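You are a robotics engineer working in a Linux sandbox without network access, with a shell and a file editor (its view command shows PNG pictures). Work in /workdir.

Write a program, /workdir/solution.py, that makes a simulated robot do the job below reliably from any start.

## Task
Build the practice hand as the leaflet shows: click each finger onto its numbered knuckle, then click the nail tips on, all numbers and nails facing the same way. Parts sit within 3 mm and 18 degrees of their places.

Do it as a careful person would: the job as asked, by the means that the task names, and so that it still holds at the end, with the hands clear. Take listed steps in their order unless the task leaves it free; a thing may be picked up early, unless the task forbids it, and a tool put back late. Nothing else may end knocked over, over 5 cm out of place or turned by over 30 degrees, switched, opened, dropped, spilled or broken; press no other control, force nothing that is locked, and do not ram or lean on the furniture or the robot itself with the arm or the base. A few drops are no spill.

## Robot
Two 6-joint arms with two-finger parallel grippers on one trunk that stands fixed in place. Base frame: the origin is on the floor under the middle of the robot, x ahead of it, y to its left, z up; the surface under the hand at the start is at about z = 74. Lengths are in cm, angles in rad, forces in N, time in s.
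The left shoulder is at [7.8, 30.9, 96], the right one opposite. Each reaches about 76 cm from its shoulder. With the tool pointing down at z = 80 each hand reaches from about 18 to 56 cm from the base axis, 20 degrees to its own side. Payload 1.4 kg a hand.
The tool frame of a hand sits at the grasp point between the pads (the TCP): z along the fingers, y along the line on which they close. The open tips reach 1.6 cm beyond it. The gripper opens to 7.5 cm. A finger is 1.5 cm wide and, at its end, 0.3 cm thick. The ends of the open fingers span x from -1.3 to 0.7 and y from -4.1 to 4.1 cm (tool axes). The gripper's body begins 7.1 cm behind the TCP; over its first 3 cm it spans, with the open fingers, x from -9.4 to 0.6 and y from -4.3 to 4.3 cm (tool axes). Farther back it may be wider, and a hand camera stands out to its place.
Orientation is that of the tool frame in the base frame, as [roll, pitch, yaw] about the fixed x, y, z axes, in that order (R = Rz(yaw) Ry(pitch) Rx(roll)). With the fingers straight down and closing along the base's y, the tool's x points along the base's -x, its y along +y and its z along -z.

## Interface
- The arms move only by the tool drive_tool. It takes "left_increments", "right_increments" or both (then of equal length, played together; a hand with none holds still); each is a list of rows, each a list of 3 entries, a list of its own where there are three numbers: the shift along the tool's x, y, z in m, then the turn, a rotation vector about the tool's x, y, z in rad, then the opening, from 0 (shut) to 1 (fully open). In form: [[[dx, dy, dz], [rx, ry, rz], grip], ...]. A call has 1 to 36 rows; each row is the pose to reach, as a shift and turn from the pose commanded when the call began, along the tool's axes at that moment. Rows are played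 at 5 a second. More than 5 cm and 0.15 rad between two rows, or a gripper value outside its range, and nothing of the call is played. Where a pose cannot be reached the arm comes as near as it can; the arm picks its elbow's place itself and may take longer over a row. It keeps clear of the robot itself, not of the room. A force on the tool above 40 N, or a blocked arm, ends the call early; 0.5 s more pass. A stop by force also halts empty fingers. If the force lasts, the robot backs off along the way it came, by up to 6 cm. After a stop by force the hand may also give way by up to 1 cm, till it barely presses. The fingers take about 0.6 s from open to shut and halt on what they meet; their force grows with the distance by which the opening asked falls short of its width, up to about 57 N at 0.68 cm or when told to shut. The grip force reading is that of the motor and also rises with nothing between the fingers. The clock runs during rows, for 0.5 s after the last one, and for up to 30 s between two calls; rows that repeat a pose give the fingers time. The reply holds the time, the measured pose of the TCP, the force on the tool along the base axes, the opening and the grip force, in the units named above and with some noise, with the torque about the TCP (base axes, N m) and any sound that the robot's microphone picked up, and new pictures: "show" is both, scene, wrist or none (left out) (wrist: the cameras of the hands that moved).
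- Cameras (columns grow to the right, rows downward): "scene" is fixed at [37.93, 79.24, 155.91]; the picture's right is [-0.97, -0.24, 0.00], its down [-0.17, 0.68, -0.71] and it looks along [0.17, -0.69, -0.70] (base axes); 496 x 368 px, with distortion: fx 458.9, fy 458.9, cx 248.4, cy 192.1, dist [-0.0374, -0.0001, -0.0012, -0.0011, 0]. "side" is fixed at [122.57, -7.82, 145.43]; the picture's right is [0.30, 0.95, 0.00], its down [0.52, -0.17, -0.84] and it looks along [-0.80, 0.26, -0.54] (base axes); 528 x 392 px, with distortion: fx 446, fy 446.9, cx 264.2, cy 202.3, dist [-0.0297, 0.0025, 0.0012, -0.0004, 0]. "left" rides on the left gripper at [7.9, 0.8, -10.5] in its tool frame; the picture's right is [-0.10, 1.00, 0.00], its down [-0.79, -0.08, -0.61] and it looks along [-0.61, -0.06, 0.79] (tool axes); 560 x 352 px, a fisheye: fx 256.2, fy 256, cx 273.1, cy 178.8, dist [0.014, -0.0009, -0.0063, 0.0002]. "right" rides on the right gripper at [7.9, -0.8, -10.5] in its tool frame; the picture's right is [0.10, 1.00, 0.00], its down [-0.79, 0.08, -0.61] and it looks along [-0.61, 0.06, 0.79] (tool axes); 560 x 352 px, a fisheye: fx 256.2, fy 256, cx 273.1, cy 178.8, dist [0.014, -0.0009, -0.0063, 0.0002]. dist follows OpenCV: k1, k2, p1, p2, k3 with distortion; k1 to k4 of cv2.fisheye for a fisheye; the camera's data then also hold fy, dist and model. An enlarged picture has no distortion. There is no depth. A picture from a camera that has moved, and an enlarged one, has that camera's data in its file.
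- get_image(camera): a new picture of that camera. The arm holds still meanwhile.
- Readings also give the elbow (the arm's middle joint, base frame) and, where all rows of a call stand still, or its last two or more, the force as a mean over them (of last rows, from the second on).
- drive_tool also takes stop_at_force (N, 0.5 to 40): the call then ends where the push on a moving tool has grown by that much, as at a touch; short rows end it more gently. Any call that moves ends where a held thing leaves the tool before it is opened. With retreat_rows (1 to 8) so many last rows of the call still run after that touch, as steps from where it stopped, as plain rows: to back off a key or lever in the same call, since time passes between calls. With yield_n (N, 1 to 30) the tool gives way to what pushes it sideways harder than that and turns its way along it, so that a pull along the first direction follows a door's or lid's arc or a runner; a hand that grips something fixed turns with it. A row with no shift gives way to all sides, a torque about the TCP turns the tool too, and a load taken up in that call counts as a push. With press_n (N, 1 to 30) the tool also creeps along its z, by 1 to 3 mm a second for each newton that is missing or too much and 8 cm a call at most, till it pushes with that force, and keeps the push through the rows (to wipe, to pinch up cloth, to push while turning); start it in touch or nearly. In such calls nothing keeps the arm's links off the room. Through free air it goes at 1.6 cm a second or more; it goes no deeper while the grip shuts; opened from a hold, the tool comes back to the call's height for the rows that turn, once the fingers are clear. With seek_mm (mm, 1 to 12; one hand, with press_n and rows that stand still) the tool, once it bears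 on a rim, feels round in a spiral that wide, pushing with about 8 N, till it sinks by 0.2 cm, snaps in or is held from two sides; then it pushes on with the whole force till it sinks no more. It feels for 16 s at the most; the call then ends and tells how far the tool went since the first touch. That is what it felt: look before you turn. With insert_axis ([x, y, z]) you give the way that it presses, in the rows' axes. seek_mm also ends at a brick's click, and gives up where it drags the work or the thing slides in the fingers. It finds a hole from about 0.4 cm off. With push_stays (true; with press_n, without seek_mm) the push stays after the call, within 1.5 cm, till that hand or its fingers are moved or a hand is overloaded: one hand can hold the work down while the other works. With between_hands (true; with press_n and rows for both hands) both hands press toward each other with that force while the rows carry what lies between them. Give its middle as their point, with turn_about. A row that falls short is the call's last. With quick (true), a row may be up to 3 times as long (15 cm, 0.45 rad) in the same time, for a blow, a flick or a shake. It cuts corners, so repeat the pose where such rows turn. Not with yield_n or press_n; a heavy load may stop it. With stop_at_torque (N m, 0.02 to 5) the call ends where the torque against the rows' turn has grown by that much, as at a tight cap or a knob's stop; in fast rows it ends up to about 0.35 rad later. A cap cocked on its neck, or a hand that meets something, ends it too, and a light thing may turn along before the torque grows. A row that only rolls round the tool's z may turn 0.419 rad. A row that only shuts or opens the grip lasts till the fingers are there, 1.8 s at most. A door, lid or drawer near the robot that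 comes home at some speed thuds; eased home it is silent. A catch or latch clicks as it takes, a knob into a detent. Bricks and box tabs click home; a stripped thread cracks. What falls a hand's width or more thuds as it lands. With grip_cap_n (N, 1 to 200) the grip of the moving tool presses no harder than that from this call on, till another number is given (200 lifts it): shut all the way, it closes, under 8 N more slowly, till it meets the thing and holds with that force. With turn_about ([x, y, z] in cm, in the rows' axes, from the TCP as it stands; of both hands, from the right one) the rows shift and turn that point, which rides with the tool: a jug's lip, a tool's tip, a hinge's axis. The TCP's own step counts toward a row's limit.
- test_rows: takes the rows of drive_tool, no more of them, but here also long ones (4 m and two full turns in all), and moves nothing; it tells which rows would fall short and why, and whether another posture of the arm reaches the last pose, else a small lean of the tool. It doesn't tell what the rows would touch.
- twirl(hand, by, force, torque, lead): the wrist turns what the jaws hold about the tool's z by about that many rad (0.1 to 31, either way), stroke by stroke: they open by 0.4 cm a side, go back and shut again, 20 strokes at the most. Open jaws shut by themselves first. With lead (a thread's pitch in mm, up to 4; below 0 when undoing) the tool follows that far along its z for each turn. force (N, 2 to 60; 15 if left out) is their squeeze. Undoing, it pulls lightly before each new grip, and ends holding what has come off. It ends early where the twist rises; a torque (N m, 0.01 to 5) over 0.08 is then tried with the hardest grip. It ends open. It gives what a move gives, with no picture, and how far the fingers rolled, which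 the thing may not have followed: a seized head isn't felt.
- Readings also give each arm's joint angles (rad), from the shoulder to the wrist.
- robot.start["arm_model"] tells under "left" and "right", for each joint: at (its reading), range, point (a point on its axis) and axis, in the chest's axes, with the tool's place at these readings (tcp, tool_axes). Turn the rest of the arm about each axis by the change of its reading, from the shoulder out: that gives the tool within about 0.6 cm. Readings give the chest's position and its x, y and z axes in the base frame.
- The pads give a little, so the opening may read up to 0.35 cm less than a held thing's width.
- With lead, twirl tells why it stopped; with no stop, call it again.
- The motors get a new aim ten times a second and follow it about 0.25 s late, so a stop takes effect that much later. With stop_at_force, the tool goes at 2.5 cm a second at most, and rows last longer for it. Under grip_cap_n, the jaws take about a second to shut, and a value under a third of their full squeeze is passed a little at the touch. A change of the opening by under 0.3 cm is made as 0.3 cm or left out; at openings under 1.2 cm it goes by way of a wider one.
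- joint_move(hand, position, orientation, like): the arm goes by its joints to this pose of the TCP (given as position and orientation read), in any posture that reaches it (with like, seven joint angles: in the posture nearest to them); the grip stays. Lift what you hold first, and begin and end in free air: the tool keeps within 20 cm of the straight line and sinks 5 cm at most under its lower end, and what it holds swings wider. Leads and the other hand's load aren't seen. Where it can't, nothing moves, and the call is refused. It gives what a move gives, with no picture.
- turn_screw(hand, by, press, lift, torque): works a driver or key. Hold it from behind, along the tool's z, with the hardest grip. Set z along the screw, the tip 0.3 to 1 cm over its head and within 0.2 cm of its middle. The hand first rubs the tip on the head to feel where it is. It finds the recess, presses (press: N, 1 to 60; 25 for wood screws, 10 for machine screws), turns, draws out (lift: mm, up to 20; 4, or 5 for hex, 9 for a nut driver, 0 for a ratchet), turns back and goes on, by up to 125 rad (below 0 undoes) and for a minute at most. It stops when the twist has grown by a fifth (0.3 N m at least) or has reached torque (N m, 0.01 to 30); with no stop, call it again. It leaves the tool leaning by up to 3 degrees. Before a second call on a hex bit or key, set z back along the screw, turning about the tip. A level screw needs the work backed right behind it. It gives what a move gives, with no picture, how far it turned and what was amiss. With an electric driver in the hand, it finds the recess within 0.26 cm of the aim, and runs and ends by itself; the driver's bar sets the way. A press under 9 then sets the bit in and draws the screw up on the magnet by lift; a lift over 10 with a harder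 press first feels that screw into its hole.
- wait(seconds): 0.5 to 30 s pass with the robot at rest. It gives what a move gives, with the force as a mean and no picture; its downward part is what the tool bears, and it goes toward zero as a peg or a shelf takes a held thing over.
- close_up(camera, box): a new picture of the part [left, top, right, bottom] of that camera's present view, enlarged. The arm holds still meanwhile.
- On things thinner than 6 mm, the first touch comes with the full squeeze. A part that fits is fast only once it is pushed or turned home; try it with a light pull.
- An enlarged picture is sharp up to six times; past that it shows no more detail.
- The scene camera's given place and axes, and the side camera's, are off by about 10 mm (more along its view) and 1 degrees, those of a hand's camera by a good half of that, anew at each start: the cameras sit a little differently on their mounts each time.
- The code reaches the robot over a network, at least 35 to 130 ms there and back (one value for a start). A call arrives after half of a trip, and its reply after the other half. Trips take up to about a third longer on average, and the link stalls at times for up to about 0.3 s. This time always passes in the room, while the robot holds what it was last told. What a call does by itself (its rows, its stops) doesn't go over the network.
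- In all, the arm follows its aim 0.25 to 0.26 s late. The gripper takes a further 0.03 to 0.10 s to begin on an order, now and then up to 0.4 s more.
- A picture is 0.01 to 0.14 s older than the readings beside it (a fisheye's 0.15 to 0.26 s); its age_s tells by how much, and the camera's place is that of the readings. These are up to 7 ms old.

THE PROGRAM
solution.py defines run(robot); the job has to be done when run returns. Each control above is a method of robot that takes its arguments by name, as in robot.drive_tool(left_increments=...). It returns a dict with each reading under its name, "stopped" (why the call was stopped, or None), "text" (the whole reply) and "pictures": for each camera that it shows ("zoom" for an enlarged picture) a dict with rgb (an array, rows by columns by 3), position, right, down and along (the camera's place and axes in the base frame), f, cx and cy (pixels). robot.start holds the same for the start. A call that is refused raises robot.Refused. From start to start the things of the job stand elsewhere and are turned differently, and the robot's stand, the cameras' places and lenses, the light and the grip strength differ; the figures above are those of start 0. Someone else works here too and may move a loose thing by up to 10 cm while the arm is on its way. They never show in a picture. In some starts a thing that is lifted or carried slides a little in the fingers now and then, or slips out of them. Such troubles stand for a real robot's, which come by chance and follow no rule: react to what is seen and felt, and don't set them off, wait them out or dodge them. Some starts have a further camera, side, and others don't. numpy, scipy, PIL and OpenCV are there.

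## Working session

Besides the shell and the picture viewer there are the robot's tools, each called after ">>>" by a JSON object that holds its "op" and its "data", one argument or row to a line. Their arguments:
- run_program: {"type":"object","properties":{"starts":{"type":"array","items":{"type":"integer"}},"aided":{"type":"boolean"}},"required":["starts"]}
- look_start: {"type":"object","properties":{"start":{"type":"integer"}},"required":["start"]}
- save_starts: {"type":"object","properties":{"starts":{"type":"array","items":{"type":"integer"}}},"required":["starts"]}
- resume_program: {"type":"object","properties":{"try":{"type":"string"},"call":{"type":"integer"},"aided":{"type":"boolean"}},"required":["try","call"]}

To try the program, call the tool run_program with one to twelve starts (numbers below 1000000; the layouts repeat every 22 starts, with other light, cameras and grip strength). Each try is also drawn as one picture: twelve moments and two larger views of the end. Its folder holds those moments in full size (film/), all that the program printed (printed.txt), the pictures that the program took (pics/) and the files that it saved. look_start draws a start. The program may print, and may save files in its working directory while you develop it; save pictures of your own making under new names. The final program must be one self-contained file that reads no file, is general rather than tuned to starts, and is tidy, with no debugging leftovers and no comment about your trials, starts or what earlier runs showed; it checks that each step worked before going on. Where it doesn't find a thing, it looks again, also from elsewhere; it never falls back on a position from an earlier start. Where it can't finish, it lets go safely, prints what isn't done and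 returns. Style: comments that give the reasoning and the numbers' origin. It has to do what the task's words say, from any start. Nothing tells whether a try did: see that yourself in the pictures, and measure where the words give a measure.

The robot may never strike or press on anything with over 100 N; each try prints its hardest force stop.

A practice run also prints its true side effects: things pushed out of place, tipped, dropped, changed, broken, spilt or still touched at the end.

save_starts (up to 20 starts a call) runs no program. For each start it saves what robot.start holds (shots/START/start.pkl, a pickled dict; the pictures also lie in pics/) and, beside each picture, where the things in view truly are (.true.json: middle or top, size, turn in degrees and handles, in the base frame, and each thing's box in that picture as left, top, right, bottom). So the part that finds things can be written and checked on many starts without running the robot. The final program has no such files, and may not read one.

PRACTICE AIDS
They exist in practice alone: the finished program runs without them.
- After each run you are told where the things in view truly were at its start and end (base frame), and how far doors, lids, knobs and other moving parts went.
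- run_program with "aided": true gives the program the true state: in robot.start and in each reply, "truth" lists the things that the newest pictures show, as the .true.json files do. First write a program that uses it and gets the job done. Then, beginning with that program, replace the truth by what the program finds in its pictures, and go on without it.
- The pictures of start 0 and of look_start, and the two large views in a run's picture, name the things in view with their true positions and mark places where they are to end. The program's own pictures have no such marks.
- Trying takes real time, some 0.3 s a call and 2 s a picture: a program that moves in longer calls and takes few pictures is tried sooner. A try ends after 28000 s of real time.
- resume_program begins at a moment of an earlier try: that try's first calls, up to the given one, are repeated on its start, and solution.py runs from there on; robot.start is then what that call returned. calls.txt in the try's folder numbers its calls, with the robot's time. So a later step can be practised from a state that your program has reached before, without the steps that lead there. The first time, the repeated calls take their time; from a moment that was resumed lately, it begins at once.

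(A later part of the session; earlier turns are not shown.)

```bash
cd /workdir && sed -i 's/\btrial\b/varied/g' src/a_core.py && cat src/a_core.py src/b_arm.py src/c_job.py > solution.py && diff solution.py final_046.py; cp solution.py final_046.py && python3 -m py_compile solution.py && python3 -m pyflakes solution.py 2>/dev/null; md5sum solution.py
```

```text
288,289c288,289
<                 varied = pose(pivot * (scale - 1), turn(unit(pivot) * roll)) @ T
<                 u, n = self.trace(S, varied)
---
>                 trial = pose(pivot * (scale - 1), turn(unit(pivot) * roll)) @ T
>                 u, n = self.trace(S, trial)
297c297
<                     winner = votes.max(), varied, np.array([column, row]) * blur - reach
---
>                     winner = votes.max(), trial, np.array([column, row]) * blur - reach
8a26df29f9df3d90a14557c9b406dd0e  solution.py
```

>>> {"op": "run_program", "data": {
  "starts": [616,617,618,619,620,621,622,623,624,625,626,627]
}}

```text
start 616: the program ran to its end; ended at 522 s after 291 calls; force stops 0; side effects: none; picture: runs/046_start616/film.png
truly, at the start (base frame, cm): practice hand stand middle [51.9, 6.1, 82.5], turned -89.0 degrees; practice thumb middle [45.2, 25.7, 78.4], turned -89.0 degrees; red nail tip middle [51.7, -16.7, 78.0], turned -89.0 degrees; practice index finger middle [45.3, 18.7, 79.1], turned -89.0 degrees; blue nail tip middle [45.8, -6.3, 78.0], turned -89.0 degrees; practice middle finger middle [50.7, 29.3, 79.6], turned -89.0 degrees; yellow nail tip middle [46.1, -20.3, 78.0], turned -89.0 degrees; practice ring finger middle [45.0, 32.7, 79.3], turned -89.0 degrees; green nail tip middle [46.0, -13.3, 78.0], turned -89.0 degrees; practice little finger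 middle [50.8, 22.3, 78.6], turned -89.0 degrees; purple nail tip middle [51.5, -9.7, 78.0], turned -89.0 degrees; nail peg block middle [48.8, -13.2, 75.8], turned -89.0 degrees; finger peg block middle [48.0, 25.8, 76.0], turned -89.0 degrees; scrap tray middle [48.5, -32.5, 75.2], turned -90.0 degrees; practice hand board middle [56.9, 7.0, 74.4], turned -89.0 degrees
truly, at the end (base frame, cm): practice hand stand middle [51.9, 6.1, 82.5], turned -89.0 degrees; practice thumb middle [52.0, 0.5, 86.4], turned -93.0 degrees; red nail tip middle [52.0, 0.5, 89.7], turned -89.0 degrees; practice index finger middle [52.0, 3.6, 91.6], turned -85.0 degrees; blue nail tip middle [51.9, 3.6, 95.6], turned -87.0 degrees; practice middle finger middle [51.9, 5.8, 92.5], turned -89.0 degrees; yellow nail tip middle [51.9, 5.8, 97.0], turned -89.0 degrees; practice ring finger middle [51.9, 7.9, 92.0], turned -93.0 degrees; green nail tip middle [51.9, 7.9, 96.3], turned -87.0 degrees; practice little finger middle [51.8, 10.0, 90.4], turned -88.0 degrees; purple nail tip middle [51.8, 10.0, 94.0], turned -88.0 degrees; scrap tray middle [48.5, -32.5, 75.2], turned -90.0 degrees; finger peg block middle [47.9, 25.8, 76.0], turned -89.0 degrees

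start 617: the program ran to its end; ended at 491 s after 284 calls; force stops 0; side effects: none; picture: runs/046_start617/film.png
truly, at the start (base frame, cm): practice hand stand middle [52.7, 16.6, 82.5], turned -90.0 degrees; practice thumb middle [46.5, 36.4, 78.4], turned -90.0 degrees; red nail tip middle [51.8, -6.1, 78.0], turned -90.0 degrees; practice index finger middle [46.5, 29.4, 79.1], turned -90.0 degrees; blue nail tip middle [46.3, 4.4, 78.0], turned -90.0 degrees; practice middle finger middle [52.1, 39.9, 79.6], turned -90.0 degrees; yellow nail tip middle [46.2, -9.6, 78.0], turned -90.0 degrees; practice ring finger middle [46.6, 43.4, 79.3], turned -90.0 degrees; green nail tip middle [46.2, -2.6, 78.0], turned -90.0 degrees; practice little finger middle [52.1, 32.9, 78.6], turned -90.0 degrees; purple nail tip middle [51.9, 0.9, 78.0], turned -90.0 degrees; finger peg block middle [49.3, 36.4, 76.0], turned -90.0 degrees; scrap tray middle [48.5, -22.5, 75.2], turned -90.0 degrees
truly, at the end (base frame, cm): practice hand stand middle [52.7, 16.7, 82.5], turned -90.0 degrees; practice thumb middle [52.7, 11.0, 86.4], turned -89.0 degrees; red nail tip middle [52.6, 11.0, 89.7], turned -92.0 degrees; practice index finger middle [52.7, 14.1, 91.6], turned -91.0 degrees; blue nail tip middle [52.6, 14.2, 95.7], turned -91.0 degrees; practice middle finger middle [52.7, 16.3, 92.5], turned -93.0 degrees; yellow nail tip middle [52.7, 16.3, 97.0], turned -91.0 degrees; practice ring finger middle [52.7, 18.4, 92.0], turned -91.0 degrees; green nail tip middle [52.7, 18.5, 96.2], turned -90.0 degrees; practice little finger middle [52.7, 20.5, 90.4], turned -90.0 degrees; purple nail tip middle [52.7, 20.6, 93.9], turned -91.0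 degrees; finger peg block middle [49.2, 36.4, 76.0], turned -90.0 degrees

start 618: the program ran to its end; ended at 505 s after 297 calls; force stops 0; side effects: none; picture: runs/046_start618/film.png
truly, at the start (base frame, cm): practice hand stand middle [51.1, 10.6, 82.5], turned -92.0 degrees; practice thumb middle [45.4, 30.6, 78.4], turned -92.0 degrees; red nail tip middle [49.6, -12.1, 78.0], turned -92.0 degrees; practice index finger middle [45.2, 23.6, 79.1], turned -92.0 degrees; blue nail tip middle [44.3, -1.4, 78.0], turned -92.0 degrees; practice middle finger middle [51.1, 33.9, 79.6], turned -92.0 degrees; yellow nail tip middle [43.8, -15.4, 78.0], turned -92.0 degrees; practice ring finger middle [45.7, 37.6, 79.3], turned -92.0 degrees; green nail tip middle [44.1, -8.4, 78.0], turned -92.0 degrees; practice little finger middle [50.9, 26.9, 78.6], turned -92.0 degrees; purple nail tip middle [49.8, -5.1, 78.0], turned -92.0 degrees; nail peg block middle [46.9, -8.5, 75.8], turned -92.0 degrees; finger peg block middle [48.2, 30.5, 76.0], turned -92.0 degrees; scrap tray middle [48.5, -32.5, 75.2], turned -90.0 degrees; practice hand board middle [56.1, 11.2, 74.4], turned -92.0 degrees
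truly, at the end (base frame, cm): practice hand stand middle [51.1, 10.6, 82.5], turned -92.0 degrees; practice thumb middle [50.9, 5.0, 86.4], turned -91.0 degrees; red nail tip middle [50.9, 5.0, 89.7], turned -91.0 degrees; practice index finger middle [51.0, 8.1, 91.6], turned -89.0 degrees; blue nail tip middle [50.9, 8.1, 95.6], turned -90.0 degrees; practice middle finger middle [51.1, 10.3, 92.5], turned -92.0 degrees; yellow nail tip middle [51.0, 10.3, 97.0], turned -92.0 degrees; practice ring finger middle [51.1, 12.4, 92.0], turned -93.0 degrees; green nail tip middle [51.1, 12.4, 96.2], turned -95.0 degrees; practice little finger middle [51.2, 14.5, 90.4], turned -90.0 degrees; purple nail tip middle [51.1, 14.5, 93.9], turned -91.0 degrees; scrap tray middle [48.5, -32.5, 75.2], turned -90.0 degrees; finger peg block middle [48.2, 30.5, 76.0], turned -92.0 degrees

start 619: the program ran to its end; ended at 485 s after 274 calls; force stops 0; side effects: none; picture: runs/046_start619/film.png
truly, at the start (base frame, cm): practice hand stand middle [52.0, 14.2, 82.5], turned -89.0 degrees; practice thumb middle [45.4, 33.8, 78.4], turned -89.0 degrees; red nail tip middle [51.6, -8.6, 78.0], turned -89.0 degrees; practice index finger middle [45.5, 26.8, 79.1], turned -89.0 degrees; blue nail tip middle [45.9, 1.8, 78.0], turned -89.0 degrees; practice middle finger middle [50.9, 37.4, 79.6], turned -89.0 degrees; yellow nail tip middle [46.1, -12.2, 78.0], turned -89.0 degrees; practice ring finger middle [45.2, 40.8, 79.3], turned -89.0 degrees; green nail tip middle [46.0, -5.2, 78.0], turned -89.0 degrees; practice little finger middle [51.0, 30.4, 78.6], turned -89.0 degrees; purple nail tip middle [51.5, -1.6, 78.0], turned -89.0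 degrees; nail peg block middle [48.8, -5.1, 75.8], turned -89.0 degrees; scrap tray middle [48.5, -27.5, 75.2], turned -90.0 degrees; finger peg block middle [48.2, 33.9, 76.0], turned -89.0 degrees
truly, at the end (base frame, cm): practice hand stand middle [52.0, 14.2, 82.5], turned -89.0 degrees; practice thumb middle [52.1, 8.5, 86.4], turned -89.0 degrees; red nail tip middle [52.1, 8.5, 89.7], turned -89.0 degrees; practice index finger middle [52.1, 11.7, 91.6], turned -90.0 degrees; blue nail tip middle [52.0, 11.7, 95.6], turned -90.0 degrees; practice middle finger middle [52.0, 13.8, 92.5], turned -88.0 degrees; yellow nail tip middle [52.0, 13.8, 97.0], turned -89.0 degrees; practice ring finger middle [52.0, 16.0, 92.0], turned -93.0 degrees; green nail tip middle [52.0, 16.0, 96.2], turned -89.0 degrees; practice little finger middle [52.0, 18.1, 90.4], turned -88.0 degrees; purple nail tip middle [51.9, 18.1, 93.9], turned -89.0 degrees; finger peg block middle [48.1, 33.9, 76.0], turned -89.0 degrees; scrap tray middle [48.5, -27.5, 75.2], turned -90.0 degrees

start 620: the program ran to its end; ended at 484 s after 272 calls; force stops 0; side effects: none; picture: runs/046_start620/film.png
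truly, at the start (base frame, cm): practice hand stand middle [51.3, 16.9, 82.5], turned -92.0 degrees; practice thumb middle [45.6, 36.8, 78.4], turned -92.0 degrees; red nail tip middle [49.9, -5.8, 78.0], turned -92.0 degrees; practice index finger middle [45.4, 29.8, 79.1], turned -92.0 degrees; blue nail tip middle [44.6, 4.8, 78.0], turned -92.0 degrees; practice middle finger middle [51.4, 40.1, 79.6], turned -92.0 degrees; yellow nail tip middle [44.2, -9.2, 78.0], turned -92.0 degrees; practice ring finger middle [45.9, 43.8, 79.3], turned -92.0 degrees; green nail tip middle [44.4, -2.2, 78.0], turned -92.0 degrees; practice little finger middle [51.1, 33.1, 78.6], turned -92.0 degrees; purple nail tip middle [50.1, 1.2, 78.0], turned -92.0 degrees; nail peg block middle [47.2, -2.3, 75.8], turned -92.0 degrees; finger peg block middle [48.4, 36.7, 76.0], turned -92.0 degrees; scrap tray middle [48.5, -22.5, 75.2], turned -90.0 degrees
truly, at the end (base frame, cm): practice hand stand middle [51.4, 16.9, 82.5], turned -92.0 degrees; practice thumb middle [51.2, 11.2, 86.4], turned -92.0 degrees; red nail tip middle [51.1, 11.2, 89.7], turned -92.0 degrees; practice index finger middle [51.3, 14.4, 91.6], turned -93.0 degrees; blue nail tip middle [51.2, 14.4, 95.6], turned -91.0 degrees; practice middle finger middle [51.3, 16.5, 92.5], turned -94.0 degrees; yellow nail tip middle [51.3, 16.5, 97.0], turned -92.0 degrees; practice ring finger middle [51.4, 18.7, 92.0], turned -92.0 degrees; green nail tip middle [51.4, 18.7, 96.2], turned -91.0 degrees; practice little finger middle [51.5, 20.8, 90.4], turned -89.0 degrees; purple nail tip middle [51.4, 20.8, 93.9], turned -91.0 degrees; finger peg block middle [48.3, 36.7, 76.0], turned -92.0 degrees

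start 621: the program ran to its end; ended at 493 s after 296 calls; force stops 0; side effects: none; picture: runs/046_start621/film.png
truly, at the start (base frame, cm): practice hand stand middle [56.1, 27.3, 82.5], turned -93.0 degrees; practice thumb middle [50.8, 47.3, 78.4], turned -93.0 degrees; red nail tip middle [54.3, 4.6, 78.0], turned -93.0 degrees; practice index finger middle [50.4, 40.3, 79.1], turned -93.0 degrees; blue nail tip middle [49.2, 15.3, 78.0], turned -93.0 degrees; practice middle finger middle [56.5, 50.5, 79.6], turned -93.0 degrees; yellow nail tip middle [48.5, 1.3, 78.0], turned -93.0 degrees; practice ring finger middle [51.1, 54.3, 79.3], turned -93.0 degrees; green nail tip middle [48.9, 8.3, 78.0], turned -93.0 degrees; practice little finger middle [56.2, 43.5, 78.6], turned -93.0 degrees; purple nail tip middle [54.6, 11.6, 78.0], turned -93.0 degrees; nail peg block middle [51.7, 8.2, 75.8], turned -93.0 degrees; scrap tray middle [53.5, -17.5, 75.2], turned -90.0 degrees; finger peg block middle [53.5, 47.1, 76.0], turned -93.0 degrees
truly, at the end (base frame, cm): practice hand stand middle [56.1, 27.2, 82.5], turned -93.0 degrees; practice thumb middle [55.9, 21.6, 86.4], turned -94.0 degrees; red nail tip middle [55.8, 21.6, 89.7], turned -93.0 degrees; practice index finger middle [56.0, 24.7, 91.6], turned -91.0 degrees; blue nail tip middle [56.0, 24.8, 95.7], turned -93.0 degrees; practice middle finger middle [56.1, 26.9, 92.5], turned -91.0 degrees; yellow nail tip middle [56.1, 26.9, 97.0], turned -92.0 degrees; practice ring finger middle [56.2, 29.0, 92.0], turned -92.0 degrees; green nail tip middle [56.2, 29.1, 96.2], turned -93.0 degrees; practice little finger middle [56.3, 31.1, 90.4], turned -91.0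 degrees; purple nail tip middle [56.3, 31.2, 93.9], turned -93.0 degrees; finger peg block middle [53.4, 47.0, 76.0], turned -93.0 degrees

start 622: the program ran to its end; ended at 513 s after 280 calls; force stops 0; side effects: none; picture: runs/046_start622/film.png
truly, at the start (base frame, cm): practice hand stand middle [51.4, 7.0, 82.5], turned -92.0 degrees; practice thumb middle [45.7, 26.9, 78.4], turned -92.0 degrees; red nail tip middle [49.9, -15.7, 78.0], turned -92.0 degrees; practice index finger middle [45.5, 19.9, 79.1], turned -92.0 degrees; blue nail tip middle [44.7, -5.1, 78.0], turned -92.0 degrees; practice middle finger middle [51.4, 30.2, 79.6], turned -92.0 degrees; yellow nail tip middle [44.2, -19.1, 78.0], turned -92.0 degrees; practice ring finger middle [45.9, 33.9, 79.3], turned -92.0 degrees; green nail tip middle [44.4, -12.1, 78.0], turned -92.0 degrees; practice little finger middle [51.2, 23.2, 78.6], turned -92.0 degrees; purple nail tip middle [50.1, -8.7, 78.0], turned -92.0 degrees; nail peg block middle [47.3, -12.2, 75.8], turned -92.0 degrees; scrap tray middle [48.5, -37.5, 75.2], turned -90.0 degrees; finger peg block middle [48.5, 26.8, 76.0], turned -92.0 degrees
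truly, at the end (base frame, cm): practice hand stand middle [51.4, 7.0, 82.5], turned -92.0 degrees; practice thumb middle [51.2, 1.4, 86.4], turned -91.0 degrees; red nail tip middle [51.2, 1.3, 89.7], turned -93.0 degrees; practice index finger middle [51.3, 4.5, 91.6], turned -89.0 degrees; blue nail tip middle [51.3, 4.5, 95.6], turned -92.0 degrees; practice middle finger middle [51.4, 6.7, 92.5], turned -93.0 degrees; yellow nail tip middle [51.4, 6.7, 97.0], turned -98.0 degrees; practice ring finger middle [51.4, 8.8, 92.0], turned -92.0 degrees; green nail tip middle [51.4, 8.8, 96.2], turned -91.0 degrees; practice little finger middle [51.5, 10.9, 90.4], turned -91.0 degrees; purple nail tip middle [51.5, 10.9, 93.9], turned -92.0 degrees; scrap tray middle [48.5, -37.5, 75.2], turned -90.0 degrees; finger peg block middle [48.4, 26.8, 76.0], turned -92.0 degrees

start 623: the program ran to its end; ended at 511 s after 289 calls; force stops 0; side effects: none; picture: runs/046_start623/film.png
truly, at the start (base frame, cm): practice hand stand middle [51.7, 22.0, 82.5], turned -88.0 degrees; practice thumb middle [44.8, 41.5, 78.4], turned -88.0 degrees; red nail tip middle [51.6, -0.8, 78.0], turned -88.0 degrees; practice index finger middle [45.0, 34.5, 79.1], turned -88.0 degrees; blue nail tip middle [45.7, 9.6, 78.0], turned -88.0 degrees; practice middle finger middle [50.3, 45.2, 79.6], turned -88.0 degrees; yellow nail tip middle [46.1, -4.4, 78.0], turned -88.0 degrees; practice ring finger middle [44.6, 48.5, 79.3], turned -88.0 degrees; green nail tip middle [45.9, 2.6, 78.0], turned -88.0 degrees; practice little finger middle [50.5, 38.2, 78.6], turned -88.0 degrees; purple nail tip middle [51.4, 6.2, 78.0], turned -88.0 degrees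; nail peg block middle [48.7, 2.6, 75.8], turned -88.0 degrees; scrap tray middle [48.5, -17.5, 75.2], turned -90.0 degrees; finger peg block middle [47.6, 41.6, 76.0], turned -88.0 degrees
truly, at the end (base frame, cm): practice hand stand middle [51.7, 22.0, 82.5], turned -88.0 degrees; practice thumb middle [51.9, 16.4, 86.4], turned -88.0 degrees; red nail tip middle [51.8, 16.4, 89.7], turned -89.0 degrees; practice index finger middle [51.8, 19.5, 91.6], turned -89.0 degrees; blue nail tip middle [51.7, 19.5, 95.6], turned -89.0 degrees; practice middle finger middle [51.7, 21.7, 92.5], turned -90.0 degrees; yellow nail tip middle [51.7, 21.7, 97.0], turned -89.0 degrees; practice ring finger middle [51.6, 23.8, 92.0], turned -89.0 degrees; green nail tip middle [51.6, 23.8, 96.2], turned -89.0 degrees; practice little finger middle [51.6, 25.9, 90.4], turned -87.0 degrees; purple nail tip middle [51.5, 25.9, 93.9], turned -88.0 degrees; finger peg block middle [47.6, 41.6, 76.0], turned -88.0 degrees

start 624: the program ran to its end; ended at 513 s after 294 calls; force stops 0; side effects: none; picture: runs/046_start624/film.png
truly, at the start (base frame, cm): practice hand stand middle [52.0, 2.7, 82.5], turned -88.0 degrees; practice thumb middle [45.1, 22.2, 78.4], turned -88.0 degrees; red nail tip middle [52.0, -20.1, 78.0], turned -88.0 degrees; practice index finger middle [45.3, 15.3, 79.1], turned -88.0 degrees; blue nail tip middle [46.1, -9.7, 78.0], turned -88.0 degrees; practice middle finger middle [50.6, 25.9, 79.6], turned -88.0 degrees; yellow nail tip middle [46.5, -23.7, 78.0], turned -88.0 degrees; practice ring finger middle [44.9, 29.2, 79.3], turned -88.0 degrees; green nail tip middle [46.3, -16.7, 78.0], turned -88.0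 degrees; practice little finger middle [50.8, 18.9, 78.6], turned -88.0 degrees; purple nail tip middle [51.8, -13.1, 78.0], turned -88.0 degrees; nail peg block middle [49.1, -16.6, 75.8], turned -88.0 degrees; scrap tray middle [48.5, -37.5, 75.2], turned -90.0 degrees; finger peg block middle [47.9, 22.3, 76.0], turned -88.0 degrees
truly, at the end (base frame, cm): practice hand stand middle [52.1, 2.7, 82.5], turned -88.0 degrees; practice thumb middle [52.2, -3.0, 86.4], turned -88.0 degrees; red nail tip middle [52.2, -3.0, 89.7], turned -88.0 degrees; practice index finger middle [52.1, 0.2, 91.6], turned -89.0 degrees; blue nail tip middle [52.1, 0.2, 95.6], turned -89.0 degrees; practice middle finger middle [52.1, 2.3, 92.5], turned -89.0 degrees; yellow nail tip middle [52.0, 2.3, 97.0], turned -89.0 degrees; practice ring finger middle [52.0, 4.5, 92.0], turned -89.0 degrees; green nail tip middle [52.0, 4.5, 96.2], turned -88.0 degrees; practice little finger middle [51.9, 6.6, 90.4], turned -87.0 degrees; purple nail tip middle [51.9, 6.6, 93.9], turned -88.0 degrees; scrap tray middle [48.5, -37.5, 75.2], turned -90.0 degrees; finger peg block middle [47.9, 22.3, 76.0], turned -88.0 degrees

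start 625: the program ran to its end; ended at 482 s after 271 calls; force stops 0; side effects: none; picture: runs/046_start625/film.png
truly, at the start (base frame, cm): practice hand stand middle [52.0, 8.8, 82.5], turned -88.0 degrees; practice thumb middle [45.0, 28.3, 78.4], turned -88.0 degrees; red nail tip middle [52.0, -14.0, 78.0], turned -88.0 degrees; practice index finger middle [45.3, 21.3, 79.1], turned -88.0 degrees; blue nail tip middle [46.1, -3.7, 78.0], turned -88.0 degrees; practice middle finger middle [50.5, 32.0, 79.6], turned -88.0 degrees; yellow nail tip middle [46.5, -17.7, 78.0], turned -88.0 degrees; practice ring finger middle [44.8, 35.3, 79.3], turned -88.0 degrees; green nail tip middle [46.3, -10.7, 78.0], turned -88.0 degrees; practice little finger middle [50.8, 25.0, 78.6], turned -88.0 degrees; purple nail tip middle [51.8, -7.0, 78.0], turned -88.0 degrees; nail peg block middle [49.1, -10.6, 75.8], turned -88.0 degrees; finger peg block middle [47.8, 28.4, 76.0], turned -88.0 degrees; scrap tray middle [48.5, -32.5, 75.2], turned -90.0 degrees
truly, at the end (base frame, cm): practice hand stand middle [52.0, 8.8, 82.5], turned -88.0 degrees; practice thumb middle [52.2, 3.1, 86.4], turned -88.0 degrees; red nail tip middle [52.1, 3.1, 89.7], turned -88.0 degrees; practice index finger middle [52.1, 6.3, 91.6], turned -85.0 degrees; blue nail tip middle [52.1, 6.3, 95.6], turned -87.0 degrees; practice middle finger middle [52.0, 8.4, 92.5], turned -90.0 degrees; yellow nail tip middle [52.0, 8.4, 97.0], turned -88.0 degrees; practice ring finger middle [52.0, 10.6, 92.0], turned -90.0 degrees; green nail tip middle [51.9, 10.6, 96.2], turned -88.0 degrees; practice little finger middle [51.9, 12.7, 90.4], turned -87.0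 degrees; purple nail tip middle [51.9, 12.7, 93.9], turned -88.0 degrees; finger peg block middle [47.8, 28.4, 76.0], turned -88.0 degrees; scrap tray middle [48.5, -32.5, 75.2], turned -90.0 degrees

start 626: the program ran to its end; ended at 527 s after 303 calls; force stops 0; side effects: none; picture: runs/046_start626/film.png
truly, at the start (base frame, cm): practice hand stand middle [51.4, 18.8, 82.5], turned -87.0 degrees; practice thumb middle [44.2, 38.3, 78.4], turned -87.0 degrees; red nail tip middle [51.7, -3.9, 78.0], turned -87.0 degrees; practice index finger middle [44.5, 31.3, 79.1], turned -87.0 degrees; blue nail tip middle [45.6, 6.3, 78.0], turned -87.0 degrees; practice middle finger middle [49.6, 42.0, 79.6], turned -87.0 degrees; yellow nail tip middle [46.3, -7.7, 78.0], turned -87.0 degrees; practice ring finger middle [43.9, 45.3, 79.3], turned -87.0 degrees; green nail tip middle [45.9, -0.7, 78.0], turned -87.0 degrees; practice little finger middle [50.0, 35.0, 78.6], turned -87.0 degrees; purple nail tip middle [51.4, 3.1, 78.0], turned -87.0 degrees; scrap tray middle [48.5, -22.5, 75.2], turned -90.0 degrees; nail peg block middle [48.8, -0.5, 75.8], turned -87.0 degrees; finger peg block middle [47.0, 38.4, 76.0], turned -87.0 degrees; practice hand board middle [56.4, 19.8, 74.4], turned -87.0 degrees
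truly, at the end (base frame, cm): practice hand stand middle [51.4, 18.8, 82.5], turned -87.0 degrees; practice thumb middle [51.7, 13.2, 86.4], turned -87.0 degrees; red nail tip middle [51.6, 13.2, 89.7], turned -87.0 degrees; practice index finger middle [51.5, 16.3, 91.6], turned -87.0 degrees; blue nail tip middle [51.5, 16.4, 95.6], turned -87.0 degrees; practice middle finger middle [51.4, 18.5, 92.5], turned -88.0 degrees; yellow nail tip middle [51.4, 18.5, 97.0], turned -88.0 degrees; practice ring finger middle [51.4, 20.6, 92.0], turned -87.0 degrees; green nail tip middle [51.3, 20.7, 96.2], turned -87.0 degrees; practice little finger middle [51.3, 22.7, 90.4], turned -84.0 degrees; purple nail tip middle [51.2, 22.7, 93.9], turned -87.0 degrees; finger peg block middle [46.9, 38.4, 76.0], turned -88.0 degrees; scrap tray middle [48.5, -22.5, 75.2], turned -90.0 degrees

start 627: the program ran to its end; ended at 511 s after 296 calls; force stops 0; side effects: none; picture: runs/046_start627/film.png
truly, at the start (base frame, cm): practice hand stand middle [52.0, 16.4, 82.5], turned -91.0 degrees; practice thumb middle [46.1, 36.3, 78.4], turned -91.0 degrees; red nail tip middle [50.8, -6.3, 78.0], turned -91.0 degrees; practice index finger middle [46.0, 29.3, 79.1], turned -91.0 degrees; blue nail tip middle [45.4, 4.3, 78.0], turned -91.0 degrees; practice middle finger middle [51.8, 39.7, 79.6], turned -91.0 degrees; yellow nail tip middle [45.2, -9.7, 78.0], turned -91.0 degrees; practice ring finger middle [46.3, 43.3, 79.3], turned -91.0 degrees; green nail tip middle [45.3, -2.7, 78.0], turned -91.0 degrees; practice little finger middle [51.7, 32.7, 78.6], turned -91.0 degrees; purple nail tip middle [51.0, 0.7, 78.0], turned -91.0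 degrees; finger peg block middle [48.9, 36.2, 76.0], turned -91.0 degrees; scrap tray middle [48.5, -27.5, 75.2], turned -90.0 degrees
truly, at the end (base frame, cm): practice hand stand middle [52.1, 16.4, 82.5], turned -91.0 degrees; practice thumb middle [52.0, 10.7, 86.4], turned -91.0 degrees; red nail tip middle [51.9, 10.7, 89.7], turned -89.0 degrees; practice index finger middle [52.0, 13.9, 91.6], turned -92.0 degrees; blue nail tip middle [52.0, 13.9, 95.6], turned -89.0 degrees; practice middle finger middle [52.1, 16.0, 92.5], turned -92.0 degrees; yellow nail tip middle [52.0, 16.0, 97.0], turned -92.0 degrees; practice ring finger middle [52.1, 18.2, 92.0], turned -94.0 degrees; green nail tip middle [52.1, 18.2, 96.2], turned -91.0 degrees; practice little finger middle [52.2, 20.3, 90.4], turned -90.0 degrees; purple nail tip middle [52.1, 20.3, 93.9], turned -91.0 degrees; finger peg block middle [48.9, 36.2, 76.0], turned -91.0 degrees; scrap tray middle [48.5, -27.5, 75.2], turned -90.0 degrees
```

```bash
cd /workdir && md5sum solution.py && for d in runs/046_start*; do echo "$d printed=$(wc -c < $d/printed.txt) snaps=$(grep -c -i snap $d/calls.txt)"; done; head -c 600 runs/046_start621/printed.txt; ls runs | tail -14
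```

```text
8a26df29f9df3d90a14557c9b406dd0e  solution.py
runs/046_start616 printed=0 snaps=0
runs/046_start617 printed=0 snaps=0
runs/046_start618 printed=0 snaps=0
runs/046_start619 printed=0 snaps=0
runs/046_start620 printed=0 snaps=0
runs/046_start621 printed=0 snaps=0
runs/046_start622 printed=0 snaps=0
runs/046_start623 printed=0 snaps=0
runs/046_start624 printed=0 snaps=0
runs/046_start625 printed=0 snaps=0
runs/046_start626 printed=0 snaps=0
runs/046_start627 printed=0 snaps=0
045_start467
045_start489
046_start616
046_start617
046_start618
046_start619
046_start620
046_start621
046_start622
046_start623
046_start624
046_start625
046_start626
046_start627
```

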